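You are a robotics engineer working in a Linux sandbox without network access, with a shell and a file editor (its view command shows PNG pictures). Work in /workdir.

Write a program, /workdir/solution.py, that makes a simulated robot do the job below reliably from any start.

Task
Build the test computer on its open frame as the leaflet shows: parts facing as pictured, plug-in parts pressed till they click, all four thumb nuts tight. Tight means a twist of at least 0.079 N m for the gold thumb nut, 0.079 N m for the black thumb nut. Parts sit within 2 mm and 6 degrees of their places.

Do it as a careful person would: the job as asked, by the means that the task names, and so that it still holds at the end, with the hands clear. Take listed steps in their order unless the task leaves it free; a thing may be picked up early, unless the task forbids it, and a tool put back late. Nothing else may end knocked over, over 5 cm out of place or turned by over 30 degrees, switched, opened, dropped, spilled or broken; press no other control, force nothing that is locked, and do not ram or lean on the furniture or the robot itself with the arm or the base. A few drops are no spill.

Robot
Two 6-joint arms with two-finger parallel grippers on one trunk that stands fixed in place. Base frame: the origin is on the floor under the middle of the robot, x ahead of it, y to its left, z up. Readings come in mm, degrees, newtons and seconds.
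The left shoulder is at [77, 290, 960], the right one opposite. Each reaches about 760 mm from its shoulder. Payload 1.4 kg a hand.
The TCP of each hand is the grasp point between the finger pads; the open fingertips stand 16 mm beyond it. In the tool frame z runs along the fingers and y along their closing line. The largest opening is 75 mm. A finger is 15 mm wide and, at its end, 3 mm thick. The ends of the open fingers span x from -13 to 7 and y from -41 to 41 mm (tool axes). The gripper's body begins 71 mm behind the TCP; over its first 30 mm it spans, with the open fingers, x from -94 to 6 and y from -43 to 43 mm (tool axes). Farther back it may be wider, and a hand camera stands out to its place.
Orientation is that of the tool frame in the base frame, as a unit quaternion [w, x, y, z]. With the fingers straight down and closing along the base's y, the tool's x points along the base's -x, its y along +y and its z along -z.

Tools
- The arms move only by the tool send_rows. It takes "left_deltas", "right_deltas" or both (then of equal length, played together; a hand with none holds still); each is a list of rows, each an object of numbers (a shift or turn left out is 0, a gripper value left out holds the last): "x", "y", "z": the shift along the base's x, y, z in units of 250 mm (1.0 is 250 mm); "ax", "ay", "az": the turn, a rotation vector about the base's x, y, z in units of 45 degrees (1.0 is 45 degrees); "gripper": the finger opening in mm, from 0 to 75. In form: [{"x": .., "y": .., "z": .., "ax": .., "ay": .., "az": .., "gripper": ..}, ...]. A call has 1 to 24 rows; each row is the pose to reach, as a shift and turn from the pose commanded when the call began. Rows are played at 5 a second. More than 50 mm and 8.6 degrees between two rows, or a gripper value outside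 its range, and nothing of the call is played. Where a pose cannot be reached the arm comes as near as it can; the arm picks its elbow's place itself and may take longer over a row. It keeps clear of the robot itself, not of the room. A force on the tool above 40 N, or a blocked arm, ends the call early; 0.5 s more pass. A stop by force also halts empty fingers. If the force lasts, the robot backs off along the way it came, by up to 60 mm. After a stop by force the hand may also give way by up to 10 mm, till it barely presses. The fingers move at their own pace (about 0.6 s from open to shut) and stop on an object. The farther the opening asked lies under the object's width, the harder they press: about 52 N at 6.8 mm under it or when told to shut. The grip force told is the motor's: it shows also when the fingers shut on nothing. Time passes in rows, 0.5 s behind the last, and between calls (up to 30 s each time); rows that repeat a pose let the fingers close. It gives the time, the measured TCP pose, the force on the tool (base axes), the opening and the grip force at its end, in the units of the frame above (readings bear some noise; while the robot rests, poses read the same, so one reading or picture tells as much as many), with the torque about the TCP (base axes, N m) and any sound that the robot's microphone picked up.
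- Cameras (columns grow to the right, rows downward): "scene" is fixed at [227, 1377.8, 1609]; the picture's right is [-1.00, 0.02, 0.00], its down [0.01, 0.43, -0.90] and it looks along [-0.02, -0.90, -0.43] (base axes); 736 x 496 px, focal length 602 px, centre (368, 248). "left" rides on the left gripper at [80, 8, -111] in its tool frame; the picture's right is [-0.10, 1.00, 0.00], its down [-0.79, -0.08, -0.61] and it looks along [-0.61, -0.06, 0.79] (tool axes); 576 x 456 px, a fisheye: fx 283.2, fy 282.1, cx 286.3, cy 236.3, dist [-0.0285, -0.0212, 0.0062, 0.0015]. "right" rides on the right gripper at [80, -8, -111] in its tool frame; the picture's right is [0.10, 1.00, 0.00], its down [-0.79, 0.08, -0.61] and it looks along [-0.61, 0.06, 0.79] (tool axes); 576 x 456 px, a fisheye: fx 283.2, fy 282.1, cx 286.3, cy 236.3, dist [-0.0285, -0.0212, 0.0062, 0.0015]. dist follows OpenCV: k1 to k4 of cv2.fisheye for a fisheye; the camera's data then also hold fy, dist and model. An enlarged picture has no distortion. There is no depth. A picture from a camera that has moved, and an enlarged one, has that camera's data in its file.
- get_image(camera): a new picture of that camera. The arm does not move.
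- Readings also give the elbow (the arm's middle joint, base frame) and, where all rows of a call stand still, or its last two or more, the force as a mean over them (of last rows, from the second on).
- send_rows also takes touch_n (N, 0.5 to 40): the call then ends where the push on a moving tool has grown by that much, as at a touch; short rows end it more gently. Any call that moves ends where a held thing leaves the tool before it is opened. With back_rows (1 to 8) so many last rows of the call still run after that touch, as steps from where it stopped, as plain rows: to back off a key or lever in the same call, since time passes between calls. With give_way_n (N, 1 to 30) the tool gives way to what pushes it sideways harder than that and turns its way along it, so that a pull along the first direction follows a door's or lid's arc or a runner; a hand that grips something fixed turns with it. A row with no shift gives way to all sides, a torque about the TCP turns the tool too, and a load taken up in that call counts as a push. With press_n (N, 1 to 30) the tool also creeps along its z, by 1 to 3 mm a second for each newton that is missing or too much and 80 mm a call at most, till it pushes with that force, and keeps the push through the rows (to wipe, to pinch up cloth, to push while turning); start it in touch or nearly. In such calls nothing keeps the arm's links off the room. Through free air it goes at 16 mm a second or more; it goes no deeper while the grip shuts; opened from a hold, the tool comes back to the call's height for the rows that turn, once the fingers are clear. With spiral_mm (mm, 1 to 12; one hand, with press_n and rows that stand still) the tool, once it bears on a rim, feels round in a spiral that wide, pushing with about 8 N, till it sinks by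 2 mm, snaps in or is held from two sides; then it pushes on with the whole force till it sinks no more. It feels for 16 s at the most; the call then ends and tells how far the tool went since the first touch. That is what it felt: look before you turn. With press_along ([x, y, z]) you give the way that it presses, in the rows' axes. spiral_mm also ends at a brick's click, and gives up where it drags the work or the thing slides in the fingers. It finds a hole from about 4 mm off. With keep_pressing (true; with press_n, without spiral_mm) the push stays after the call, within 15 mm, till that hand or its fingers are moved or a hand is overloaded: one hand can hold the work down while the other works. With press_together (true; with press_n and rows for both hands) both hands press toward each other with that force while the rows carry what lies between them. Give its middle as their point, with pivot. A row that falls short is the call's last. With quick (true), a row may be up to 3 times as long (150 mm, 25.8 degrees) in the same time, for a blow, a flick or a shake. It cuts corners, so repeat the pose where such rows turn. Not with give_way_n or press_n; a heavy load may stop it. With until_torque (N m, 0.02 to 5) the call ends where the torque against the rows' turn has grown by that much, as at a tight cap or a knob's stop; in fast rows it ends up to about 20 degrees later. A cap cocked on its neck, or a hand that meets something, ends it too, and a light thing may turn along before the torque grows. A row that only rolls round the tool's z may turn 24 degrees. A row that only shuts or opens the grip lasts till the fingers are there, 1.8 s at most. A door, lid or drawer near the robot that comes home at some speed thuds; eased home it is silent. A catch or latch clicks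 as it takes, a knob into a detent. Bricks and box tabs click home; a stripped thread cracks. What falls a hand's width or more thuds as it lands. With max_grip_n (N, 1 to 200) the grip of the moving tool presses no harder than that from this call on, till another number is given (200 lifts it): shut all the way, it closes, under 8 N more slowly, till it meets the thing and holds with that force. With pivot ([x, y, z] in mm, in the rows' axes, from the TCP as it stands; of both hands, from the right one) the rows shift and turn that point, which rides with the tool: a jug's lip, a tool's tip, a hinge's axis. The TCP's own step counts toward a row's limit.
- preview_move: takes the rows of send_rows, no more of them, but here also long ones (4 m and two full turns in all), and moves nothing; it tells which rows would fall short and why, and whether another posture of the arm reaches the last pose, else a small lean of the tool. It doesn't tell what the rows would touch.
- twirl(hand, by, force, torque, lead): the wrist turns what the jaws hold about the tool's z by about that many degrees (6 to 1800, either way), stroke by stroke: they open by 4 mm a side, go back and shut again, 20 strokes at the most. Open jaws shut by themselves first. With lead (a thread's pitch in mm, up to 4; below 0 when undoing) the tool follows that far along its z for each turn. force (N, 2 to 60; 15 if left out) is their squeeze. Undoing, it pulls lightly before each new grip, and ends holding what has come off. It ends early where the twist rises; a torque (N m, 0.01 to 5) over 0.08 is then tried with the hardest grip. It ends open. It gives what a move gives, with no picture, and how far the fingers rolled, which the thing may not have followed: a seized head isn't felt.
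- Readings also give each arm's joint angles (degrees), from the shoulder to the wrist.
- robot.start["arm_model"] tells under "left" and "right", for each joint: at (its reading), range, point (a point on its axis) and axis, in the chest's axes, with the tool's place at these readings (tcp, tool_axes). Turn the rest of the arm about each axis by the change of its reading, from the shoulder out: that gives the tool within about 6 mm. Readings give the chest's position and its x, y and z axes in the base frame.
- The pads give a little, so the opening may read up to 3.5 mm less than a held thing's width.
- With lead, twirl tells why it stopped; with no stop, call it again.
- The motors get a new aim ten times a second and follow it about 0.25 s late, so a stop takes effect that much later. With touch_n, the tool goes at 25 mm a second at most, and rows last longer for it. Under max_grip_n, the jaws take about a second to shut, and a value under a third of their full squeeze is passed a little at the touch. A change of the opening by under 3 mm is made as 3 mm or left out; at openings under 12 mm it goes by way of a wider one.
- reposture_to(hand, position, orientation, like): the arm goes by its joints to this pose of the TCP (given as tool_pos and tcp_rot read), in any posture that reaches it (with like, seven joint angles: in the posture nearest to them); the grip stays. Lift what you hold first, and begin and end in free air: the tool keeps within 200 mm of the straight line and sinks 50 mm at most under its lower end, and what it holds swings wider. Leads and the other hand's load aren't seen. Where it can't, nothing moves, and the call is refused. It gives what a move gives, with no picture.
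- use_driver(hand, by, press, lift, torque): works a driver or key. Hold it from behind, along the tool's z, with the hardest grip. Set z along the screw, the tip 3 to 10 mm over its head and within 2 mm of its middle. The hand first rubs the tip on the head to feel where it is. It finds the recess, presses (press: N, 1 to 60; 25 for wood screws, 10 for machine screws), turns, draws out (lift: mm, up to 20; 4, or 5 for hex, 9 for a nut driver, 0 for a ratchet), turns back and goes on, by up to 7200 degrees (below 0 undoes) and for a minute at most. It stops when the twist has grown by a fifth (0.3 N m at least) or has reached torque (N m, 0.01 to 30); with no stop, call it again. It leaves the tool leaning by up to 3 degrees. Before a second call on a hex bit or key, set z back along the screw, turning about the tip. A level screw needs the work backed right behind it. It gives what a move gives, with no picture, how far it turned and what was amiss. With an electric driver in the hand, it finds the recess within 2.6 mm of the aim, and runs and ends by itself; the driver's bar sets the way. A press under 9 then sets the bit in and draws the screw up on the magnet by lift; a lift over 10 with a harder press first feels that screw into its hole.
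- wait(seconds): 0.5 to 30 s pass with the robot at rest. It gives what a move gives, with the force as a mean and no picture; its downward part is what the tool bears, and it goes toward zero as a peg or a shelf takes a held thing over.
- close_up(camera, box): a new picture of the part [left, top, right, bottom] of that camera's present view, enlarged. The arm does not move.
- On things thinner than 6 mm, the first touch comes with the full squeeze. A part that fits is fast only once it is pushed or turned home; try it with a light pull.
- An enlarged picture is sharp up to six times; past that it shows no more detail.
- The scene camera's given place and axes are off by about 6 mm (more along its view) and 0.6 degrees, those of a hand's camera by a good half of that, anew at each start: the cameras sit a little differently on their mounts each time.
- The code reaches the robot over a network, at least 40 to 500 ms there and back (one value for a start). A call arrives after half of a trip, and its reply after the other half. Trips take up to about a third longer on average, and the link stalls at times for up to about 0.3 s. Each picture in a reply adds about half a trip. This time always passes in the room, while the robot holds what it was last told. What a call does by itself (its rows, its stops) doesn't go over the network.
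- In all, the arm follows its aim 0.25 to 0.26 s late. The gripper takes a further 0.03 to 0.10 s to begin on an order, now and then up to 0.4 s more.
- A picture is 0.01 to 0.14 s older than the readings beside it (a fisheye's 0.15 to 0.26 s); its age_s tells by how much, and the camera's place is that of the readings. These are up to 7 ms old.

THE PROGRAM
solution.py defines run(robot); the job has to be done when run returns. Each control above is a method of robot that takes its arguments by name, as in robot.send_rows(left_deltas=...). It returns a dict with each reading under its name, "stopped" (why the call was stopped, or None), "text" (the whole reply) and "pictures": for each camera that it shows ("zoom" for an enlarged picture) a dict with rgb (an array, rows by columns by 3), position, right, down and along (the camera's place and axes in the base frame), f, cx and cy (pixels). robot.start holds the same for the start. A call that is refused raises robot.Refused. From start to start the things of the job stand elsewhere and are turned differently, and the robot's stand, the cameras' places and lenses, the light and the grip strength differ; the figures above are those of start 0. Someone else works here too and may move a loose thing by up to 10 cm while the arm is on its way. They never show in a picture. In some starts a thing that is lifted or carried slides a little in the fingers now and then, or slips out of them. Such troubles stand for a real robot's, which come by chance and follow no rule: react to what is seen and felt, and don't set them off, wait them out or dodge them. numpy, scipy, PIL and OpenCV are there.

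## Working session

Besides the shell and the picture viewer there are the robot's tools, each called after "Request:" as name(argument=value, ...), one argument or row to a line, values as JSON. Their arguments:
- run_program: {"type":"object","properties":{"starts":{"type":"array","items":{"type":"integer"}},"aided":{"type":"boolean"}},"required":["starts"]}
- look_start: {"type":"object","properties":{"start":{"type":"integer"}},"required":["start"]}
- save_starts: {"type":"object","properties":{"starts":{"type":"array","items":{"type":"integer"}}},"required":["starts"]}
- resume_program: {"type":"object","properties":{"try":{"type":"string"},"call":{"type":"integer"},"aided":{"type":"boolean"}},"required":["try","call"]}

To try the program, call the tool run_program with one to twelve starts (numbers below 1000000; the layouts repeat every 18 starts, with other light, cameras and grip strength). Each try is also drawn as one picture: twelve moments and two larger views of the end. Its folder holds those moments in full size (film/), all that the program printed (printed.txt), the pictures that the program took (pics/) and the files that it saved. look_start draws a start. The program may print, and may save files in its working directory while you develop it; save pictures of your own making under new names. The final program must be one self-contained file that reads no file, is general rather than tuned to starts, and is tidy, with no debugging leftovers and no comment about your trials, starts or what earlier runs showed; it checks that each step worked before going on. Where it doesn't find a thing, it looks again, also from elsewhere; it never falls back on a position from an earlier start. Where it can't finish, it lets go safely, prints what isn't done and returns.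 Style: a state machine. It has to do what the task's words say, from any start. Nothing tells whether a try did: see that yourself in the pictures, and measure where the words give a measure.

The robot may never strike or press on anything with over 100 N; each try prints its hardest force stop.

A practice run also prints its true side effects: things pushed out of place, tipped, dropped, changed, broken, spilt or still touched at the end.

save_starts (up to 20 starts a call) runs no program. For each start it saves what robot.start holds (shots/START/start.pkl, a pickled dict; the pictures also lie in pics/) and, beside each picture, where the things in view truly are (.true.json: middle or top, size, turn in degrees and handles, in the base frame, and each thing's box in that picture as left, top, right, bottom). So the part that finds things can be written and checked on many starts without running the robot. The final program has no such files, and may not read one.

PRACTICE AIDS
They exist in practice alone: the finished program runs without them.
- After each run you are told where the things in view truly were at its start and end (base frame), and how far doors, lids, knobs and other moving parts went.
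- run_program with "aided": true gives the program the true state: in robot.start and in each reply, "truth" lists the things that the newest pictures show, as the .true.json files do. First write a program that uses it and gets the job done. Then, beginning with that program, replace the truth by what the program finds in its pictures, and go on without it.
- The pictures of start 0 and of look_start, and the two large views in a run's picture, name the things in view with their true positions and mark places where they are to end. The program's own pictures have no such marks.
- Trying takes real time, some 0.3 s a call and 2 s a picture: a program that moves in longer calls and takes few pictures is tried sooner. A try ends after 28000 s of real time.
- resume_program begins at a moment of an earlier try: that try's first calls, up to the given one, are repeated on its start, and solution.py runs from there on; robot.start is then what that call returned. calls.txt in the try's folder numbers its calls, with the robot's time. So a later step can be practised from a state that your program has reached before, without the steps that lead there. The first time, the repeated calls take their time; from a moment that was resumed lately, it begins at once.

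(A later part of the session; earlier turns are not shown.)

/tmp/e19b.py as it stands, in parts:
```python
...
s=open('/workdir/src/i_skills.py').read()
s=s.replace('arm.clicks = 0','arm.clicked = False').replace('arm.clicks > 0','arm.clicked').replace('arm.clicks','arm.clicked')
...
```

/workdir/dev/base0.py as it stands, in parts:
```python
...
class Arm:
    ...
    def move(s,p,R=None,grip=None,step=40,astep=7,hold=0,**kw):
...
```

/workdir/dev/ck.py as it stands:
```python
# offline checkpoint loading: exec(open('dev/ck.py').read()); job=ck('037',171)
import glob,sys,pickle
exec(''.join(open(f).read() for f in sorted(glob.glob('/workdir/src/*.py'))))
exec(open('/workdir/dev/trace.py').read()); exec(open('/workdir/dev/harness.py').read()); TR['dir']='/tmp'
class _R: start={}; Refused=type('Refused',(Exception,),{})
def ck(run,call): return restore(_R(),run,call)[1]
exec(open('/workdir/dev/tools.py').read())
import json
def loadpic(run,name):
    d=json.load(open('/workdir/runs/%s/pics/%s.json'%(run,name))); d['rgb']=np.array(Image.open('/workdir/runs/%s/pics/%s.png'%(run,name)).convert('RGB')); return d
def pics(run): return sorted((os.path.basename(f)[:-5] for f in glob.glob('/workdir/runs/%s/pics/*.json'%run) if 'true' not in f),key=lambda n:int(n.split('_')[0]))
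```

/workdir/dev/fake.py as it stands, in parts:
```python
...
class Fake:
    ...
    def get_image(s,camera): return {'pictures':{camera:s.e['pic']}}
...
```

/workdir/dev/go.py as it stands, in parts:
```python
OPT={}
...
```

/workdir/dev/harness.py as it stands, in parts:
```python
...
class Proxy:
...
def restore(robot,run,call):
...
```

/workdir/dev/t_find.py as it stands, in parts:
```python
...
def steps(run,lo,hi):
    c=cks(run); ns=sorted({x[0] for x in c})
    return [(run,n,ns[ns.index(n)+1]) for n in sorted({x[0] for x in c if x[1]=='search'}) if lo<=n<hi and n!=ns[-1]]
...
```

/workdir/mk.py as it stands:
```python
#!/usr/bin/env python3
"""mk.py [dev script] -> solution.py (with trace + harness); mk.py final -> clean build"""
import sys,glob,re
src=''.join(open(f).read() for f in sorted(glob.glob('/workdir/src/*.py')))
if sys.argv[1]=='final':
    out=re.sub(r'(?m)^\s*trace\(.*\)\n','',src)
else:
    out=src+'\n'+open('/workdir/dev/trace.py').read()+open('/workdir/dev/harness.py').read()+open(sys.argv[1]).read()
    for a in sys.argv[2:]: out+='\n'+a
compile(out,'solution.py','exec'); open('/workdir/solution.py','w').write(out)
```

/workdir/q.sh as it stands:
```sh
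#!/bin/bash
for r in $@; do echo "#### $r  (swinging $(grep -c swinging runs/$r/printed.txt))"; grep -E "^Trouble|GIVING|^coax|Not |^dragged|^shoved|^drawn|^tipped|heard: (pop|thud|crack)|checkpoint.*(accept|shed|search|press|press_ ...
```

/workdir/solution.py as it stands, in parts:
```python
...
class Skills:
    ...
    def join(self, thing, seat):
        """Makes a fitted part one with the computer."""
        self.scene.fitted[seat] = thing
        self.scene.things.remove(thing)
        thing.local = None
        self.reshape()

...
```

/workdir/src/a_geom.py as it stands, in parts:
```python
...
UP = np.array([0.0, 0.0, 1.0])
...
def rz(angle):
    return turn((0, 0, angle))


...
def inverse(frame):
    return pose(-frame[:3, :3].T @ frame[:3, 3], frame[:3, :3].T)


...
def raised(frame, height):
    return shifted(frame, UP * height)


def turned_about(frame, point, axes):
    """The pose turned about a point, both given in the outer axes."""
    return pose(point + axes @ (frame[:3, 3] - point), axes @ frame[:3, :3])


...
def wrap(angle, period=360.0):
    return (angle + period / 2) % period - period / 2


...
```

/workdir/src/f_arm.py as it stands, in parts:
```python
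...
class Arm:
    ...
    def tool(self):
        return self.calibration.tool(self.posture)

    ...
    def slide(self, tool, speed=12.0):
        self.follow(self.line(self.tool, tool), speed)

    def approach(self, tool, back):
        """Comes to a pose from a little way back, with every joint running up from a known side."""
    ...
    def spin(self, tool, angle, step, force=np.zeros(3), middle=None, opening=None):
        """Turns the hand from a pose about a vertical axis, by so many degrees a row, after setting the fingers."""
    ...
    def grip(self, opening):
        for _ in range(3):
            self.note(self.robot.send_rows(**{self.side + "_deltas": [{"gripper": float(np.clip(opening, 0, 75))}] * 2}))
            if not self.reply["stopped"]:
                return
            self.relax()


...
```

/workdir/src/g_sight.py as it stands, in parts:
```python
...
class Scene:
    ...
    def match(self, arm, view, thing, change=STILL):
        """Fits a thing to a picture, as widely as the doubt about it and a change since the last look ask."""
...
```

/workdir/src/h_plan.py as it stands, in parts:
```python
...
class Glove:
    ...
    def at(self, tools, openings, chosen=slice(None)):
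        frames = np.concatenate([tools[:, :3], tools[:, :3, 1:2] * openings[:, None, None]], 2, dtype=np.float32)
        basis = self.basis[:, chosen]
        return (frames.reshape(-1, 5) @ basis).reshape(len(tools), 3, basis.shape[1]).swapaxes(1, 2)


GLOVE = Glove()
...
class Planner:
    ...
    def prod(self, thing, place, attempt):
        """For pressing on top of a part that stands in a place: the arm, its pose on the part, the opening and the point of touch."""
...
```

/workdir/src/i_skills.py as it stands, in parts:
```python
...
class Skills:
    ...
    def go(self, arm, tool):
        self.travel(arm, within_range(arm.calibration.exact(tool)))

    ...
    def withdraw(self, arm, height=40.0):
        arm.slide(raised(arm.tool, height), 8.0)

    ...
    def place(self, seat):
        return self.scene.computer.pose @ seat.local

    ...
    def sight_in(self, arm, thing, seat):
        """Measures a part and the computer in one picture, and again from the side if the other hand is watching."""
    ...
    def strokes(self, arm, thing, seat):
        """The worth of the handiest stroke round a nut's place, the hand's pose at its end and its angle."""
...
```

```bash
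cd /workdir; sed -n 1,100p dev/harness.py | cut -c1-210; cat dev/go.py; ls runs/068_start145/ck04*.pkl* 2>/dev/null | head -20
```

```text
import io, sys, types
class Proxy:
    def __init__(s,robot,n=0): s.t=0; s.text=robot.start.get('text',''); s._r=robot; s.n=n; s.start=robot.start; s.Refused=robot.Refused
    def __getattr__(s,name):
        if name.startswith('_'): raise AttributeError(name)
        f=getattr(s._r,name)
        def g(**k):
            s.n+=1; r=f(**k); s.t=r.get('t',s.t); s.text=r.get('text','')
            h=[l for l in r.get('text','').splitlines() if l.startswith('heard')]
            if h or r.get('stopped') or 'out of reach' in r.get('text',''): print('   #%d %s %s %s'%(s.n,name,h,r.get('stopped')),[l for l in r['text'].splitlines() if 'reach' in l or 'body' in l])
            return r
        return g
G=globals()
class Pk(pickle.Pickler):
    def persistent_id(s,o):
        if isinstance(o,Proxy): return 'robot'
        if isinstance(o,type) and G.get(o.__name__) is o and o.__module__==G['__name__']: return 'class:'+o.__name__
        if 'Kind' in G and isinstance(o,Kind) and getattr(o,'key',None): return 'kind:'+o.key
        if isinstance(o,np.ndarray) and o.size>200000: return 'none'
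        if isinstance(o,Relief): return 'none'
class Up(pickle.Unpickler):
    def persistent_load(s,p):
        if p=='robot': return s.robot
        if p=='none': return None
        if p.startswith('kind:'): return s.kinds[p[5:]]
        return G[p[6:]]
def save(robot,obj,tag=''):
    for n,k in obj.scene.kinds.items(): k.key=n
    with open('ck%04d.pkl'%robot.n,'wb') as f: Pk(f).dump((obj,TR['n']))
    open('ck%04d.txt'%robot.n,'w').write(robot.text)
    print('== checkpoint',robot.n,tag)
def restore(robot,run,call):
    robot=Proxy(robot,call)
    u=Up(open(glob.glob('/workdir/runs/%s*/ck%04d.pkl'%(run,call))[0],'rb')); u.robot=robot; u.kinds=catalogue()
    obj,TR['n']=u.load()
    obj.scene.__dict__.pop('bare',None); obj.scene.bench.shape=joined([(obj.scene.mat,pose()),*trays()])
    for t in obj.scene.things:
        if getattr(t,'last',None) is not None and t.last.ndim==1: t.last=pose(t.last)
    for o,d in [(obj,dict(failed=None,start_afresh=False,hand=None,lookouts=20,examinations=0,coaxings=0,set_aside=[]))]+[(t,dict(last=None,certain=True)) for t in obj.scene.things]+EXTRA(obj):
        for k,v in d.items(): o.__dict__.setdefault(k,v)
    if not hasattr(obj.scene,'ear'):
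        obj.scene.ear=Ear(); obj.scene.fitted={}; obj.pressed_again=[]
        for a in obj.arms: a.ear=obj.scene.ear
    for t in obj.scene.things:
        if t is not obj.scene.computer: t.shape=t.kind.shape
    return robot,obj
import glob
def where(scene):
    for t in scene.things: print('  %-14s'%t.name,None if t.local is None else ((t.middle-scene.bench.pose[:3,3]).round(1).tolist(),round(heading(t.pose)),round(lean(t.pose))),t.seen)
def rel(K,thing,local):
    d=inverse(K.scene.computer.pose@local)@thing.pose; return 'rel %s %s'%(d[:3,3].round(2),turn_of(d).round(1))
def snap(K,A,points,margin=20):
    v=K.scene.zoom(A,points,margin); TR['n']+=1; cv2.imwrite('m%03d.jpg'%TR['n'],np.clip(v.rgb,0,255).astype(np.uint8)[::-1,::-1,::-1]); print('snap',TR['n'])

def drive(robot,job,until=None,stop_on_trouble=True,skip=(),patience=99,cap=4200):
    """runs the state machine with checkpoints"""
    t0=time.time()
    while job.state is not None:
        st=job.state
        if st=='choose' and job.troubles>=patience and job.steps:
            s=job.steps.pop(0); print('!!!! GIVING UP',s.name); job.troubles,job.searches,job.coaxings,job.shunned,job.start_afresh=0,0,0,[],True
            if s.name=='cooler': job.steps.pop(0)
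            if s.name=='mainboard': return
        while job.state=='choose' and job.steps and job.steps[0].name in skip: job.steps.pop(0)
        if st not in('choose',): save(robot,job,'%s %s t=%.0f real=%.0f'%(st,job.thing and job.thing.name,robot.t,time.time()-t0))
        if until and until(job): return
        if time.time()-t0>cap: print('!!!! TIME CAP'); return
        if st=='recover' and stop_on_trouble: return
        job.advance()
    print('END calls',robot.n,'t',robot.t,'real %.0f cpu %.0f'%(time.time()-t0,time.process_time()))
def fresh(job,keep=False):
    """new step definitions for a restored job"""
    new=seats(job.scene.computer); n=len(job.steps); 
    new=new[len(new)-n:]
    if n and job.goal is job.steps[0]:
        new[0].local=job.goal.local; new[0].__dict__.update({k:v for k,v in job.goal.__dict__.items() if k in('fast','snug')}); job.goal=new[0]
    job.steps=new

def EXTRA(job): return [(a,dict(watching=False,clicked=False)) for a in job.arms]+[(s,dict(hardest=0.,turned=0.,slant=0.)) for s in job.steps]
def which(robot,options):
    """the (run, call) among some that this resumed start is"""
    best=None
    for run,call in options:
        lines=open(glob.glob('/workdir/runs/%s*/calls.txt'%run)[0]).read().splitlines()
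        t=[float(l.split()[1]) for l in lines if l.split()[0]==str(call)]
        f=glob.glob('/workdir/runs/%s*/ck%04d.txt'%(run,call))
        if 't' in robot.start and t: d=abs(robot.start['t']-t[0])
        elif f:
            import difflib; d=1-difflib.SequenceMatcher(None,open(f[0]).read(),robot.start.get('text','')).ratio()
        else: d=50
        if best is None or d<best[0]: best=d,run,call
    print('resuming',best); return best[1:]
OPT={}
import re
def start_number():
    m=re.search(r'start(\d+)',os.getcwd()); print('cwd',os.getcwd()); return int(m.group(1)) if m else -1
DROPS={}; RNG=np.random.default_rng(5); JOB=[None]
_carry=Skills.carry_to
def _carry_to(K,arm,thing,seat):
    if thing.name not in DROPS: return _carry(K,arm,thing,seat)
    if DROPS[thing.name]>0:
        DROPS[thing.name]-=1; K.make_way(arm)
        q=within_range(arm.calibration.exact(K.place(seat)@pose((0,0,seat.rim+16))@inverse(thing.local)))
        rows=arm.timed(arm.commands(K.planner.way(arm,q)),30.); k=RNG.integers(1,max(2,int(.6*len(rows))))
        arm.play(rows[:k]); p=thing.middle
        arm.play(rows[k:k+2]+rows[k+1:k+2],min(75.,arm.opening+14)); arm.goal=arm.posture.q.copy()
        raise Trouble('DROP %s at %s'%(thing.name,p.round()))
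    if not OPT.get('only') or thing.name=='mainboard': return _carry(K,arm,thing,seat)
    job=JOB[0]; print('RECOVERED',thing.name); job.steps[:]=[s for s in job.steps if s.name!=thing.name]
    job.troubles,job.searches,job.coaxings,job.shunned=-1,0,0,[]
    K.lay_down(arm); raise Trouble('next')
Skills.carry_to=_carry_to
ALL={'mainboard':1,'gold nut':2,'processor':2,'contact frame':2,'heat sink':2,'black nut':1,'power module':1,'memory':2,'cooler':1,'fan':1,'button':1,'drive':2,'card':2}
def run(robot):
    start_number()
    if 'at' in OPT:
        robot,job=restore(robot,*(which(robot,OPT['at']) if isinstance(OPT['at'],list) else OPT['at'])); fresh(job)
        if 'state' in OPT: job.state=OPT['state']
        if 'prep' in OPT: OPT['prep'](job)
    else:
        robot=Proxy(robot); job=Job(robot)
    JOB[0]=job
    if 'per' in OPT:
        job.advance(); OPT.update(OPT['per'](job.scene.bench.pose[:2,3],job.scene.computer))
    DROPS.update(OPT.get('drops',{}))
    drive(robot,job,until=OPT.get('until'),stop_on_trouble=OPT.get('stop',False),skip=OPT.get('skip',()),patience=OPT.get('patience',99),cap=OPT.get('cap',5400))
runs/068_start145/ck0409.pkl
runs/068_start145/ck0434.pkl
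runs/068_start145/ck0436.pkl
runs/068_start145/ck0444.pkl
runs/068_start145/ck0454.pkl
runs/068_start145/ck0456.pkl
runs/068_start145/ck0464.pkl
runs/068_start145/ck0476.pkl
runs/068_start145/ck0478.pkl
runs/068_start145/ck0489.pkl
```

```bash
cd /workdir; cat > dev/x_nut.py <<'E'
def items(o):
    if isinstance(o,dict) and 'name' in o: yield o
    elif isinstance(o,dict):
        for v in o.values(): yield from items(v)
    elif isinstance(o,(list,tuple)):
        for v in o: yield from items(v)
def show(robot,tag,names=('gold',),near=None):
    found={}
    for cam in ('left','scene'):
        for t in items(robot.get_image(camera=cam).get('truth')):
            if any(n in t['name'] for n in names) and (near is None or abs(t['centre'][1]-near)<30): found[str(t['centre'])]=t
        if found and near is not None: break
    for t in found.values(): print('TRUE',tag,{k:v for k,v in t.items() if k not in('box','size','name')})
def work(robot,job,thing,seat,plan):
    K=job.skills; arm=job.arms[0]; y=K.place(seat)[1,3]
    _,end,angle=K.strokes(arm,thing,seat); local=inverse(K.place(seat))@end
    K.go(arm,raised(end,30.0)); K.sight_in(arm,thing,seat); end=K.place(seat)@local
    arm.grip(21.0); arm.approach(raised(end,9.0),9.0*UP); arm.slide(end,3.0)
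    middle=K.place(seat)[:3,3]
    for stroke in plan:
        far=turned_about(end,middle,rz(abs(stroke)))
        try:
            if stroke>0:
                arm.spin(end,stroke,22.0,middle=middle,opening=21.0); arm.spin(far,-stroke,18.0,middle=middle,opening=0.0)
            else:
                arm.spin(end,-stroke,18.0,middle=middle,opening=0.0)
        except Trouble as e: print(e)
        print('STROKE',stroke,round(arm.chain.mirror*(arm.posture.q[5]-arm.aim[5]),2),round(-arm.moment@arm.tool[:3,2],2),arm.opening,arm.heard)
        if stroke<0: arm.spin(far,stroke,22.0,middle=middle,opening=21.0)
        show(robot,stroke,near=y)
    arm.grip(21.0); K.withdraw(arm,25.0)
def run(robot):
    robot,job=restore(robot,'068_start145',434)
    show(robot,'start',('gold','mainboard','frame'))
    work(robot,job,job.thing,job.goal,[70,70,120,120,-90,-90,-90,-90,-90,-90,-90,-90])
    show(robot,'end',('gold','mainboard'))
E
./mk.py dev/x_nut.py
```

```text
(no output)
```

Request:
resume_program(
  try="068_start145",
  call=434,
  aided=true,
)

```text
start 145: the program ran to its end; ended at 1093 s after 47 calls; force stops 0; side effects: none; picture: runs/070_start145/film.png
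truly, at the start (base frame, mm): open test frame middle [545.0, 135.0, 756.0], turned -90.0 degrees; bare mainboard middle [565.0, 395.0, 776.0], turned -90.0 degrees; desktop processor middle [418.0, 459.0, 758.0], turned -86.0 degrees; contact frame middle [418.0, 364.0, 759.0], turned -89.0 degrees; gold thumb nut middle [385.0, 123.0, 747.0], turned 5.0 degrees; black thumb nut middle [358.0, 394.0, 747.0], turned 42.0 degrees; purple memory module middle [399.0, -110.0, 760.0], turned -90.0 degrees; gold thumb nut middle [414.0, 247.0, 747.0], turned 67.0 degrees; black thumb nut middle [711.0, 175.0, 747.0], turned -87.0 degrees; purple memory module middle [440.0, -110.0, 760.0], turned -90.0 degrees; chipset heat sink middle [502.0, 280.0, 749.0], turned 0.0 degrees; start button module middle [404.0, 59.0, 748.0], turned 116.0 degrees; plug-in power module middle [420.0, -227.0, 763.0], turned -90.0 degrees; tower cooler middle [635.0, -135.0, 774.0], turned 156.0 degrees; cooler fan middle [502.0, -80.0, 784.0], turned -90.0 degrees; slim graphics card middle [565.0, -230.0, 783.0], turned -90.0 degrees
truly, at the end (base frame, mm): open test frame middle [444.0, 154.0, 756.0], turned -93.0 degrees; bare mainboard middle [446.0, 174.0, 777.0], turned -93.0 degrees; desktop processor middle [418.0, 459.0, 758.0], turned -86.0 degrees; contact frame middle [418.0, 364.0, 759.0], turned -89.0 degrees; gold thumb nut middle [363.0, 101.0, 772.0], turned 30.0 degrees; black thumb nut middle [358.0, 394.0, 747.0], turned 42.0 degrees; purple memory module middle [399.0, -110.0, 760.0], turned -90.0 degrees; gold thumb nut middle [372.0, 257.0, 770.0], turned -30.0 degrees; black thumb nut middle [711.0, 175.0, 747.0], turned -87.0 degrees; purple memory module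 middle [440.0, -110.0, 760.0], turned -90.0 degrees; chipset heat sink middle [389.0, 523.0, 749.0], turned 90.0 degrees; start button module middle [501.0, 521.0, 748.0], turned -20.0 degrees; plug-in power module middle [420.0, -227.0, 763.0], turned -90.0 degrees; tower cooler middle [635.0, -135.0, 774.0], turned 156.0 degrees; cooler fan middle [502.0, -80.0, 784.0], turned -90.0 degrees; slim graphics card middle [565.0, -230.0, 783.0], turned -90.0 degrees
tre': [444.0, 154.0, 756.0], 'yaw': -93.0, 'tilt': 0, 'foot_top_z': [740.0, 773.0]}
TRUE start {'centre': [446.0, 174.0, 777.0], 'yaw': -93.0, 'tilt': 0, 'foot_top_z': [761.0, 793.0]}
TRUE start {'centre': [418.0, 364.0, 759.0], 'yaw': -89.0, 'tilt': 0, 'foot_top_z': [756.0, 763.0]}
TRUE start {'centre': [363.0, 101.0, 770.0], 'yaw': 69.0, 'tilt': 0, 'foot_top_z': [763.0, 778.0]}
TRUE start {'centre': [372.0, 257.0, 770.0], 'yaw': -30.0, 'tilt': 0, 'foot_top_z': [763.0, 778.0]}
110 meas frame         ok  q0.65 s0.62 c0.69 n458 su0.8 tw[ 0.2 -0.2 -0.3  0.1  0.1 -0.2] @[443.4 156.9 739.7]
111 meas gold nut      ok  q0.69 s0.62 c0.77 n359 su1.0 tw[ 0.   0.3  1.  -0.5 -0.4 -0. ] @[362.  104.4 763.6]
STROKE 70 1.31 0.11 12.7 
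TRUE 70 {'centre': [363.0, 101.0, 770.0], 'yaw': 69.0, 'tilt': 0, 'foot_top_z': [763.0, 778.0]}
STROKE 70 1.35 0.1 12.7 
TRUE 70 {'centre': [363.0, 101.0, 770.0], 'yaw': 68.0, 'tilt': 0, 'foot_top_z': [763.0, 778.0]}
STROKE 120 1.2 0.02 12.7 
TRUE 120 {'centre': [363.0, 101.0, 770.0], 'yaw': 67.0, 'tilt': 0, 'foot_top_z': [763.0, 778.0]}
STROKE 120 1.07 0.11 12.7 
TRUE 120 {'centre': [363.0, 101.0, 770.0], 'yaw': 67.0, 'tilt': 0, 'foot_top_z': [763.0, 778.0]}
STROKE -90 -0.59 -0.09 12.7 
TRUE -90 {'centre': [363.0, 101.0, 770.0], 'yaw': 120.0, 'tilt': 0, 'foot_top_z': [763.0, 778.0]}
STROKE -90 -0.65 0.03 12.7 
TRUE -90 {'centre': [363.0, 101.0, 771.0], 'yaw': -151.0, 'tilt': 0, 'foot_top_z': [763.0, 778.0]}
STROKE -90 -0.62 -0.02 12.7 
TRUE -90 {'centre': [363.0, 101.0, 771.0], 'yaw': -61.0, 'tilt': 0, 'foot_top_z': [763.0, 778.0]}
STROKE -90 -0.4 -0.02 12.7 
TRUE -90 {'centre': [363.0, 101.0, 771.0], 'yaw': 30.0, 'tilt': 0, 'foot_top_z': [764.0, 779.0]}
STROKE -90 -0.66 -0.03 12.7 
TRUE -90 {'centre': [363.0, 101.0, 771.0], 'yaw': 120.0, 'tilt': 0, 'foot_top_z': [764.0, 779.0]}
STROKE -90 -0.57 -0.03 12.7 
TRUE -90 {'centre': [363.0, 101.0, 771.0], 'yaw': -150.0, 'tilt': 0, 'foot_top_z': [764.0, 779.0]}
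STROKE -90 -0.46 -0.0 12.7 
TRUE -90 {'centre': [363.0, 101.0, 772.0], 'yaw': -60.0, 'tilt': 0, 'foot_top_z': [764.0, 779.0]}
STROKE -90 -0.7 -0.06 12.7 
TRUE -90 {'centre': [363.0, 101.0, 772.0], 'yaw': 30.0, 'tilt': 0, 'foot_top_z': [764.0, 779.0]}
TRUE end {'centre': [446.0, 174.0, 777.0], 'yaw': -93.0, 'tilt': 0, 'foot_top_z': [761.0, 793.0]}
TRUE end {'centre': [363.0, 101.0, 772.0], 'yaw': 30.0, 'tilt': 0, 'foot_top_z': [764.0, 779.0]}
TRUE end {'centre': [372.0, 257.0, 770.0], 'yaw': -30.0, 'tilt': 0, 'foot_top_z': [763.0, 778.0]}
```

```bash
cd /workdir; cat > dev/x_watch.py <<'E'
def items(o):
    if isinstance(o,dict) and 'name' in o: yield o
    elif isinstance(o,dict):
        for v in o.values(): yield from items(v)
    elif isinstance(o,(list,tuple)):
        for v in o: yield from items(v)
W={'base':-93.0,'big':None}
_get=Proxy.__getattr__
def _watch(s,name):
    g=_get(s,name)
    def h(**k):
        r=g(**k); job=JOB[0]
        if job is None: return r
        T=list(items(r.get('truth')))
        for t in T:
            if 'mainboard' in t['name'] or 'test frame' in t['name']:
                W['base']=t['yaw']; key=t['name']; v=(t['yaw'],t['tilt'],tuple(t['foot_top_z']))
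                if W.get(key)!=v: W[key]=v; print('WATCH',s.n,name,job.state,key,v,t['centre'])
        for t in T:
            if 'thumb nut' in t['name'] and 765<t['centre'][2]<786:
                key=(t['name'],t['centre'][1]>165); v=t['yaw']
                if 'black' in t['name'] and job.steps and job.steps[0].name=='black nut': continue
                if W.get(key)!=v:
                    f=sys._getframe(1); st=[]
                    while f and len(st)<7: st.append(f.f_code.co_name); f=f.f_back
                    print('WATCH',s.n,'t=%.0f'%s.t,name,job.state,job.thing.name,key,W.get(key),'->',v,'base',W['base'],t['centre'][2],[(a.side[0],(a.tool[:3,3]-t['centre']).round().tolist()) for a in job.arms],'<'.join(st))
                    if key in W and 'gold' in key[0] and abs(wrap(v-W[key],360))>20 and W['big'] is None: W['big']=time.time()
                    W[key]=v
        return r
    return h
Proxy.__getattr__=_watch
OPT.update(at=('068_start145',434),patience=8,cap=1500,until=lambda job: W['big'] is not None and time.time()-W['big']>150)
E
cat dev/go.py dev/x_watch.py > /tmp/gw.py; ./mk.py /tmp/gw.py; grep -n "^def wrap" -A3 src/a_geom.py; head -c 400 dev/trace.py
```

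```text
139:def wrap(angle, period=360.0):
140-    return (angle + period / 2) % period - period / 2
141-
142-
import pickle, time, os
np.set_printoptions(linewidth=200,suppress=True,precision=2)
TR={'n':0,'save':True,'dir':'.','quiet':False}
def overlay(view,things,others=(),most=1500):
    im=np.ascontiguousarray(np.clip(view.rgb,0,255).astype(np.uint8))
    for k,(sh,T) in enumerate(things):
        o=Outline(view,sh,T,others,most)
        for p,w in zip(view.project(apply(T,o.points)),o.weight):
      
```

Request:
resume_program(
  try="068_start145",
  call=434,
  aided=true,
)

```text
start 145: the program ran to its end; ended at 2200 s after 476 calls; force stops 0; side effects: none; picture: runs/071_start145/film.png
truly, at the start (base frame, mm): open test frame middle [545.0, 135.0, 756.0], turned -90.0 degrees; bare mainboard middle [565.0, 395.0, 776.0], turned -90.0 degrees; desktop processor middle [418.0, 459.0, 758.0], turned -86.0 degrees; contact frame middle [418.0, 364.0, 759.0], turned -89.0 degrees; gold thumb nut middle [385.0, 123.0, 747.0], turned 5.0 degrees; black thumb nut middle [358.0, 394.0, 747.0], turned 42.0 degrees; purple memory module middle [399.0, -110.0, 760.0], turned -90.0 degrees; gold thumb nut middle [414.0, 247.0, 747.0], turned 67.0 degrees; black thumb nut middle [711.0, 175.0, 747.0], turned -87.0 degrees; purple memory module middle [440.0, -110.0, 760.0], turned -90.0 degrees; chipset heat sink middle [502.0, 280.0, 749.0], turned 0.0 degrees; start button module middle [404.0, 59.0, 748.0], turned 116.0 degrees; plug-in power module middle [420.0, -227.0, 763.0], turned -90.0 degrees; tower cooler middle [635.0, -135.0, 774.0], turned 156.0 degrees; cooler fan middle [502.0, -80.0, 784.0], turned -90.0 degrees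; slim graphics card middle [565.0, -230.0, 783.0], turned -90.0 degrees
truly, at the end (base frame, mm): open test frame middle [444.0, 154.0, 756.0], turned -93.0 degrees; bare mainboard middle [446.0, 174.0, 777.0], turned -93.0 degrees; contact frame middle [461.0, 161.0, 772.0], turned -94.0 degrees; gold thumb nut middle [363.0, 101.0, 770.0], turned 69.0 degrees; black thumb nut middle [464.0, 203.0, 783.0], turned 25.0 degrees; purple memory module middle [402.0, 177.0, 781.0], turned -94.0 degrees; gold thumb nut middle [372.0, 257.0, 770.0], turned -29.0 degrees; black thumb nut middle [459.0, 119.0, 783.0], turned -58.0 degrees; purple memory module middle [383.0, 178.0, 781.0], turned -93.0 degrees; chipset heat sink middle [436.0, 228.0, 774.0], turned 87.0 degrees; start button module middle [376.0, 59.0, 762.0], turned -94.0 degrees; plug-in power module middle [437.0, 99.0, 784.0], turned -93.0 degrees; tower cooler middle [445.0, 162.0, 824.0], turned -94.0 degrees; cooler fan middle [427.0, 163.0, 840.0], turned -94.0 degrees; slim graphics card middle [565.0, -229.0, 783.0], turned -90.0 degrees; test drive middle [473.0, 51.0, 803.0], turned -94.0 degrees
 -0.  -0. ] @[373.7  62.5 773.3]
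243 meas frame         ok  q0.73 s0.74 c0.72 n406 su0.4 tw[-0.1  0.  -0.1  0.  -0.  -0. ] @[443.1 157.5 740. ]
244 meas button        ok  q0.65 s0.66 c0.63 n342 su0.4 tw[-0.4  0.1  0.6 -0.1  0.  -0. ] @[375.2  62.2 760.7]
hover [0.36 0.62] 8.98 9.05 [-0.05  0.2  -0.1   0.13 -0.13 -0.05]
lower [ 0.24 -0.32] [2.4  2.47] [ 0.1 -0.8  0. ] 
lower [ 0.01 -0.35] [0.97 1.  ] [-1.8  1.   1.3] 
bear 6.0 [375.38  63.06 751.64] [ 0.8 -0.9  5.9] 
bear 12.0 [375.87  63.79 750.85] [ 0.3  0.2 11.6] 
bear 18.0 [375.96  64.05 749.98] [-0.7 -0.8 16.6] 
   #883 send_rows ['heard: snap'] None []
bear 23.0 [375.8   64.21 748.38] [ 0.  -1.2 22.1] heard: snap
== checkpoint 886 check button t=2147 real=1462
245 meas frame         ok  q0.79 s0.73 c0.86 n641 su0.6 tw[-0.4  0.1 -0.3  0.   0.1  0. ] @[442.6 157.5 739.8]
246 meas button        ok  q0.82 s0.82 c0.82 n321 su0.5 tw[-0.5  0.2  0.9 -0.  -0.1 -0.1] @[374.5  62.7 752. ]
inspect [-0.07 -0.05] 0.06 0.09
== checkpoint 888 accept button t=2149 real=1464
choose drive pick right 10.29 20.4 [ 0.5  -0.01 -0.87] [ 543.68 -172.11  744.06]
== checkpoint 888 pick drive t=2149 real=1465
247 meas drive         ok  q0.74 s0.73 c0.74 n351 su0.8 tw[-0.9 -1.  -0.9 -0.2  0.2 -0.5] @[ 542.6 -173.2  743.2]
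248 meas drive         ok  q0.65 s0.68 c0.63 n206 su0.7 tw[ 0.1  0.1 -0.4  0.1 -0.1  0. ] @[ 543.8 -172.2  743.7]
close_on miss [ 0.56 -1.39  0.29]
gripped 6.2 7.0
choose drive deliver right 8.24 20.4 [ 0.49 -0.03 -0.87] [471.63  54.39 751.65]
== checkpoint 897 deliver drive t=2172 real=1484
witness None
249 meas frame         ok  q0.67 s0.67 c0.67 n425 su0.8 tw[-0.1  0.5  0.7  0.2 -0.   0. ] @[443.  158.1 740.8]
250 meas drive         ok  q0.79 s0.84 c0.74 n309 su1.4 tw[ 1.1 -0.   0.6  0.2 -1.3 -0.2] @[474.8  52.4 789.5]
251 meas frame         ok  q0.63 s0.63 c0.64 n410 su0.8 tw[-0.1 -0.2  0.2  0.  -0.  -0. ] @[442.9 157.2 740.4]
252 meas drive         ok  q0.72 s0.72 c0.72 n319 su0.5 tw[ 0.1 -0.  -0.1 -0.1 -0.4  0. ] @[472.1  54.  775.8]
hover [ 0.05 -0.2 ] 24.15 24.29 [ 0.01  0.26 -0.38  0.24 -0.05 -0.02]
lower [0.46 1.2 ] [20.3  20.68] [ 0.2  0.7 -0.2] 
bear 4.0 [471.13  54.81 766.93] [0.6 0.7 0.7] 
lower [0.19 1.87] [2.02 2.09] [ 0.  -0.2  2.7] 
bear 6.0 [471.04  55.28 752.69] [-1.  -0.9  3.7] 
bear 12.0 [469.01  55.42 751.22] [ 0.   0.5 10.6] 
   #907 send_rows ['heard: snap'] None []
bear 18.0 [466.9   53.08 748.05] [-2.2 -0.1 17.7] heard: snap
== checkpoint 910 check drive t=2200 real=1541
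!!!! TIME CAP
```

```bash
cd /workdir; grep WATCH runs/071_start145/printed.txt | cut -c1-250 | head -50; ./q.sh 071_start145 | cut -c1-300
```

```text
WATCH 435 send_rows check open test frame (-93.0, 0, (740.0, 773.0)) [444.0, 154.0, 756.0]
WATCH 435 send_rows check bare mainboard (-93.0, 0, (761.0, 793.0)) [446.0, 174.0, 777.0]
WATCH 435 t=1009 send_rows check gold nut ('gold thumb nut', False) None -> 69.0 base -93.0 770.0 [('l', [-3.0, 3.0, 43.0]), ('r', [-22.0, -530.0, 232.0])] grip<inspect<check<advance<drive<run<<module>
WATCH 435 t=1009 send_rows check gold nut ('gold thumb nut', True) None -> -30.0 base -93.0 770.0 [('l', [-12.0, -153.0, 43.0]), ('r', [-31.0, -686.0, 232.0])] grip<inspect<check<advance<drive<run<<module>
WATCH 604 t=1470 send_rows pick power module ('black thumb nut', True) None -> 25.0 base -93.0 783.0 [('l', [-6.0, -82.0, 42.0]), ('r', [-123.0, -632.0, 219.0])] play<follow<travel<park<make_way<take<pick
WATCH 604 t=1470 send_rows pick power module ('black thumb nut', False) None -> -58.0 base -93.0 783.0 [('l', [-1.0, 2.0, 42.0]), ('r', [-118.0, -548.0, 219.0])] play<follow<travel<park<make_way<take<pick
WATCH 723 t=1740 send_rows deliver memory ('gold thumb nut', True) -30.0 -> -29.0 base -93.0 770.0 [('l', [13.0, -29.0, 23.0]), ('r', [-71.0, -238.0, 111.0])] play<push<bear_down<press_home<insert<<genexpr><fit
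#### 071_start145  (swinging 2)
436 accept gold nut t=1009; 456 accept processor t=1049; 476 accept contact frame t=1088; 502 accept heat sink t=1143; 554 accept black nut t=1304; 603 accept black nut t=1462; 638 refit power module t=1540; 656 accept power module t=1580; 690 accept memory t=1658; 729 accept memory t=1748; 
  coax cooler shove right 20.09 0.0 [22.91  0.    0.  ] [ 628.73 -173.8   805.15]
  shoved [22.91  0.    0.  ] [27.31  3.85  4.93] [-2.5  0.4  0. ]
785 accept cooler t=1892; 808 press fan t=1957; 822 accept fan t=1989; 888 accept button t=2149; 
  !!!! TIME CAP
```

```bash
cd /workdir; export OMP_NUM_THREADS=1; awk '/checkpoint 703 /,/checkpoint 7[6-9][0-9] /' runs/068_start145/printed.txt | grep -v "meas frame" | cut -c1-135 | head -60; grep -n "def press(" -B1 -A42 src/i_skills.py | cut -c1-175; grep -n "def insert" -A14 src/i_skills.py | cut -c1-175;  grep -n "def press_home" -A22 src/i_skills.py | cut -c1-175
```

```text
== checkpoint 703 accept memory t=1705 real=2108
choose memory pick left 7.61 16.4 [ 0.05 -0.25 -0.97] [ 439.35 -107.02  743.91]
== checkpoint 703 pick memory t=1705 real=2109
199 meas memory        ok  q0.77 s0.76 c0.78 n308 su0.7 tw[ 0.  -1.1  0.3 -0.1  0.  -0.1] @[ 439.4 -108.1  744.2]
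200 meas memory        ok  q0.65 s0.70 c0.61 n280 su0.8 tw[ 0.1 -0.  -0.3 -0.1  0.  -0. ] @[ 439.4 -107.4  743.6]
close_on miss [-4.17  3.04 -3.39]
close_on miss [-2.65  2.12 -1.67]
close_on miss [-1.98  0.82 -3.47]
close_on miss [-1.83  0.98 -2.48]
close_on miss [-0.28 -0.36 -1.33]
close_on miss [-1.84  1.89 -0.94]
gripped 6.0 7.0
choose memory deliver left 3.97 12.4 [-0.02 -0.26 -0.96] [382.42 180.81 763.71]
== checkpoint 717 deliver memory t=1744 real=2132
witness [ 51.01  18.04 106.8   30.36  84.34 -10.71]
202 meas memory        ok  q0.63 s0.70 c0.56 n246 su0.5 tw[-0.   0.4 -0.4 -0.1  0.1 -0.1] @[380.4 180.2 783.1]
204 meas memory        ok  q0.65 s0.61 c0.70 n403 su1.5 tw[ 0.1  1.7  0.6 -0.7 -0.2 -0.2] @[380.5 181.6 783.7]
206 meas memory        ok  q0.60 s0.65 c0.56 n255 su1.6 tw[ 0.  -0.1  0.1  0.6  0.1  0.1] @[380.5 181.4 769.8]
208 meas memory        ok  q0.61 s0.60 c0.62 n424 su1.7 tw[ 0.2  1.3  0.  -1.1 -0.  -0.4] @[380.8 182.3 769.8]
hover [-1.92  1.15] 5.78 6.68 [-0.04 -0.38 -0.14  0.02 -0.04 -0.16]
hover [-0.96  0.72] 7.44 7.61 [ 0.1  -0.32  0.18 -0.27 -0.   -0.  ]
hover [-2.65  0.19] 8.14 8.18 [ 0.01 -0.02 -0.12 -0.33  0.09  0.09]
hover [-0.21 -0.11] 8.48 8.65 [ 0.02  0.05 -0.14  0.18  0.06  0.17]
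lower [-0.55 -0.62] [5.66 5.83] [-1.2  1.4  1.8] 
bear 4.0 [-1.05  1.69] [3.67 4.99] [-0.4  0.1  2.3] 
stir [-0.24  1.89] [1.5  2.14] [ 0.7 -0.6 -0.1] 
lower [0.2  1.22] [1.78 2.11] [-0.1  2.   3.1] 
bear 6.0 [0.14 1.9 ] [1.18 1.98] [0.7 0.3 5.3] 
bear 12.0 [-0.46  2.16] [-0.12  0.85] [ 0.7  0.6 10.6] 
bear 18.0 [-0.52  3.08] [-1.4  -0.04] [ 0.3 -0.7 16.7] 
bear 23.0 [-0.9  4.3] [-2.47 -0.34] [ 0.5 -0.4 21.2] 
bear 27.0 [-2.76  5.89] [-4.75 -1.36] [-1.2 -0.4 24.7] 
== checkpoint 740 check memory t=1804 real=2237
210 meas memory        ok  q0.65 s0.68 c0.63 n358 su0.9 tw[-0.1 -0.3 -0.1  1.  -0.1  0.1] @[382.2 180.7 765.5]
212 meas memory*       ok  q0.59 s0.56 c0.62 n453 su0.7 tw[ 0.5  1.7 -0.3 -2.  -0.  -0.7] @[382.7 181.8 765.2]
inspect [1.07 1.15] 0.28 2.64
== checkpoint 743 press memory t=1806 real=2247
214 meas memory        ok  q0.66 s0.73 c0.60 n417 su2.2 tw[-1.2 -2.7  1.1 -0.5 -0.2 -0.1] @[381.4 178.8 766.4]
press 14.0 0.01 [-0.   -0.23  0.73] [ 0.04  0.05 -0.07] [-0.3  0.7 13.8] 
press 21.0 0.28 [0.3  0.33 0.15] [ 0.16  0.04 -0.07] [-1.   0.4 19.7] 
   #754 send_rows ['heard: snap'] None []
press 27.0 0.32 [ 0.35  0.64 -1.52] [ 0.04 -0.18 -0.08] [ 1.1 -1.3 26.6] heard: snap
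== checkpoint 756 check memory t=1839 real=2278
216 meas memory        ok  q0.71 s0.81 c0.62 n305 su3.3 tw[ 1.3 -0.5 -2.8  0.4  1.   0.2] @[383.2 180.2 761. ]
inspect [ 0.79 -0.22] -2.4 -1.53
== checkpoint 758 accept memory t=1841 real=2282
choose cooler
== checkpoint 758 coax cooler t=1841 real=2289
coax cooler shove right 20.29 0.0 [22.91  0.    0.  ] [ 628.74 -173.86  805.05]
== checkpoint 758 shove cooler t=1841 real=2296
217 meas cooler        ok  q0.78 s0.77 c0.80 n419 su0.8 tw[-0.9  0.7 -0.3 -0.2 -0.   0. ] @[ 615.  -173.   804.9]
shoved [22.91  0.    0.  ] [27.54  2.56  3.82] [-2.9 -0.8 -0.2]
218 meas cooler        ok  q0.78 s0.75 c0.82 n480 su5.3 tw[ 4.8  1.9  2.  -4.6 14.7  5.6] @[ 646.7 -170.3  813.5]
== checkpoint 769 take_stock cooler t=1875 real=2316
604-
605:    def press(self, thing, seat):
606-        """Sets a part that stands in its socket upright under the fingertips, and presses it until it clicks."""
607-        arm, touch, opening, point = self.planner.prod(thing, self.place(seat), seat.presses)
608-
609-        def leaning():
610-            return shifted(self.place(seat) @ touch, apply(thing.pose - self.place(seat), point))
611-
612-        self.make_way(arm)
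613-        self.go(arm, raised(leaning(), 25.0))
614-        self.sight_in(arm, thing, seat)
615-        across, heights = self.miss(thing, seat)
616-        if not seat.holds(norm(across), *heights):
617-            return arm
618-        arm.grip(opening)
619-        upright, tips, way = self.place(seat) @ touch, apply(inverse(touch), point), -unit(self.place(seat)[:3, :3] @ point)
620-        self.settle(arm, lambda: raised(leaning(), 3.0), 8.0 * UP)
621-        arm.clicked = False
622-        arm.slide(raised(leaning(), -1.0), 2.5)
623-        with contextlib.suppress(Trouble):
624-            arm.push(arm.tool, -5.0 * UP, tips)
625-            arm.haul(arm.line(arm.tool, raised(upright, (arm.tool - upright)[2, 3])), 5.0 * way, tips)
626-        with contextlib.suppress(Trouble):
627-            self.force_home(arm, thing, seat, upright, tips, way)
628-        arm.push(arm.tool, np.zeros(3), tips, 3)
629-        self.retire(arm, thing, seat, 25.0)
630-        return arm
631-
632-    def force_home(self, arm, thing, seat, upright, tips, way):
633-        """Pushes ever harder with the fingertips until there is a click. If the part leans away, the next try allows for that."""
634-        axes, narrow = self.place(seat)[:3, :3], np.ptp(thing.shape.feet, axis=0)[:2].argmin()
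635-        across, along = axes[:, narrow], axes[:, 1 - narrow]
636-        way = way + seat.slant * across
637-
638-        def drift():
639-            return (arm.tool - upright)[:3, 3] @ across
640-
641-        def righted():
642-            roll = turn_of(arm.tool[:3, :3] @ upright[:3, :3].T) @ along
643-            return shifted(turned_about(arm.tool, arm.tool[:3, 3], turn(-roll * along)), -drift() * across)
644-
645-        with contextlib.suppress(Trouble):
646-            for force in np.unique(np.minimum((14, 21, 27, 31, 35), arm.strength(arm.posture.q, tips, way))):
647-                arm.push(righted(), force * way, tips)
540:    def insert(self, arm, thing, seat, radius):
541-        """One try at setting a held part into its socket and pressing it home. Gives whether it is in."""
542-        self.feel_in(arm, thing, seat, radius)
543-        if not self.inside(thing, seat) and not arm.clicked:
544-            self.look_in_touch(arm, thing, seat)
545-        across, heights = self.miss(thing, seat)
546-        if self.inside(thing, seat):
547-            self.lower(arm, thing, seat, seat.early - 1.5)
548-        elif not (seat.plugged and norm(across) < 1.3 and heights.max() < seat.rim - 0.5):
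549-            return arm.clicked
550-        self.press_home(arm, thing, seat)
551-        if heights.max() > seat.rim - 2.5 and seat.plugged and not (arm.clicked or seat.early):
552-            self.look_in_touch(arm, thing, seat)
553-            return self.inside(thing, seat)
554-        return True
556:    def press_home(self, arm, thing, seat):
557-        """Presses a held part ever harder, until it clicks or the arm has no more to give. A second try ends in a thrust."""
558-        seat.hardest = arm.strength(arm.posture.q, thing.local[:3, 3])
559-        with contextlib.suppress(Trouble):
560-            for force in np.unique(np.minimum(seat.forces, seat.hardest)):
561-                if not arm.clicked:
562-                    self.bear_down(arm, thing, force)
563-            if seat.presses and not arm.clicked:
564-                arm.thrust(arm.tool, -(max(seat.forces) + 5.0) * UP, apply(thing.local, (0, 0, thing.shape.low[2])))
565-                trace("thrust", *self.miss(thing, seat), arm.force, arm.heard)
566-            self.ease(arm)
567-
568-    def fit(self, move, seat):
569-        """Sets a held part into its place, presses it till it clicks if it is to, and lets go of it."""
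570-        arm, thing = move.arm, move.arm.load
571-        self.carry_to(arm, thing, seat)
572-        arm.clicked = False
573-        if not any(self.insert(arm, thing, seat, radius) for radius in (1.5, 2.0, 2.0, 2.5, 3.0)):
574-            raise Trouble(f"the {thing.name} does not go into its place")
575-        self.leave(move, seat)
576-
577-    def refit(self, move, thing, seat):
578-        """Takes a new hold of a part that stands high in its socket, and presses it again."""
```

```bash
cd /workdir; export OMP_NUM_THREADS=1; cat > /tmp/t.py <<'E'
exec(open('/workdir/dev/ck.py').read())
np.set_printoptions(precision=0,suppress=True,linewidth=170)
for run in ('068_start145','068_start143','068_start159'):
  for l in open('/workdir/runs/%s/printed.txt'%run):
    m=re.match(r'== checkpoint (\d+) (deliver|check|press|refit) (memory|button|power|card|fan|drive)',l)
    if not m or (run!='068_start145' and m[3]!='memory'): continue
    job=ck(run,int(m[1]))
    if job.state!=m[2]: continue
    C=job.scene.computer.pose; nuts=[np.array([-78,y,22.2]) for y in (-38,78)]
    if m[2]=='deliver': tool=job.skills.place(job.goal)@job.move.grasp; op=job.move.opening; arm=job.move.arm
    elif m[2]=='press': arm,fr,op,_=job.planner.prod(job.thing,job.skills.place(job.goal),0); tool=job.skills.place(job.goal)@fr
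    else: continue
    L=inverse(C)@tool; P=GLOVE.at(L[None],np.array([float(op)]))[0]
    d=[np.hypot(np.maximum(np.hypot(*(P-n)[:,:2].T)-6.8,0),np.maximum(P[:,2]-37,0)).min() for n in nuts]
    print(run[-3:],m[1],m[2],m[3],arm.side,'tcp',L[:3,3],'z',(L[:3,2]*10),'x',L[:3,0]*10,'op',round(op),'dist',np.array(d))
E
timeout 60 python3 /tmp/t.py 2>&1 | tail -24
```

```text
145 632 deliver power right tcp [-16. -56.  55.] z [ 5.  0. -9.] x [-9. -0. -5.] op 22 dist [ 51. 111.]
145 682 deliver memory left tcp [-44.  68.  50.] z [  0.  -2. -10.] x [ 0. 10. -2.] op 20 dist [81. 14.]
145 717 deliver memory left tcp [-63.  66.  52.] z [ -0.  -3. -10.] x [ 0. 10. -3.] op 12 dist [79.  4.]
145 743 press memory left tcp [-63.  20.  72.] z [ -0.   0. -10.] x [-10.   0.  -0.] op 47 dist [32. 32.]
145 826 deliver fan right tcp [-18. -12. 146.] z [-0.  7. -7.] x [ 0. -7. -7.] op 38 dist [102. 126.]
145 839 press fan left tcp [-17.   8. 154.] z [  1.  -0. -10.] x [-0. 10. -0.] op 0 dist [120. 129.]
145 903 deliver button left tcp [-62. -98.  38.] z [ -0.   0. -10.] x [  0. -10.  -0.] op 29 dist [26. 95.]
145 928 deliver drive right tcp [  10. -101.   72.] z [ 5.  0. -9.] x [-9.  0. -5.] op 20 dist [ 90. 162.]
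145 989 deliver card left tcp [-15. 104.  83.] z [ 7.  0. -7.] x [-7. -0. -7.] op 26 dist [126.  66.]
145 1013 press card left tcp [ 17. 105. 105.] z [  1.  -0. -10.] x [-0. 10. -0.] op 0 dist [140. 104.]
143 620 deliver memory right tcp [-44.  19.  50.] z [  0.   3. -10.] x [ -0. -10.  -3.] op 20 dist [48. 41.]
143 652 deliver memory right tcp [-63.  18.  49.] z [ -0.   3. -10.] x [ -0. -10.  -3.] op 12 dist [44. 38.]
143 674 press memory left tcp [-63.  20.  72.] z [ -0.   0. -10.] x [-10.  -0.  -0.] op 47 dist [32. 32.]
159 556 deliver memory right tcp [-44.  19.  49.] z [  0.   3. -10.] x [ -0. -10.  -3.] op 20 dist [48. 41.]
159 600 deliver memory right tcp [-63.  18.  50.] z [  0.   3. -10.] x [ -0. -10.  -3.] op 12 dist [45. 38.]
```

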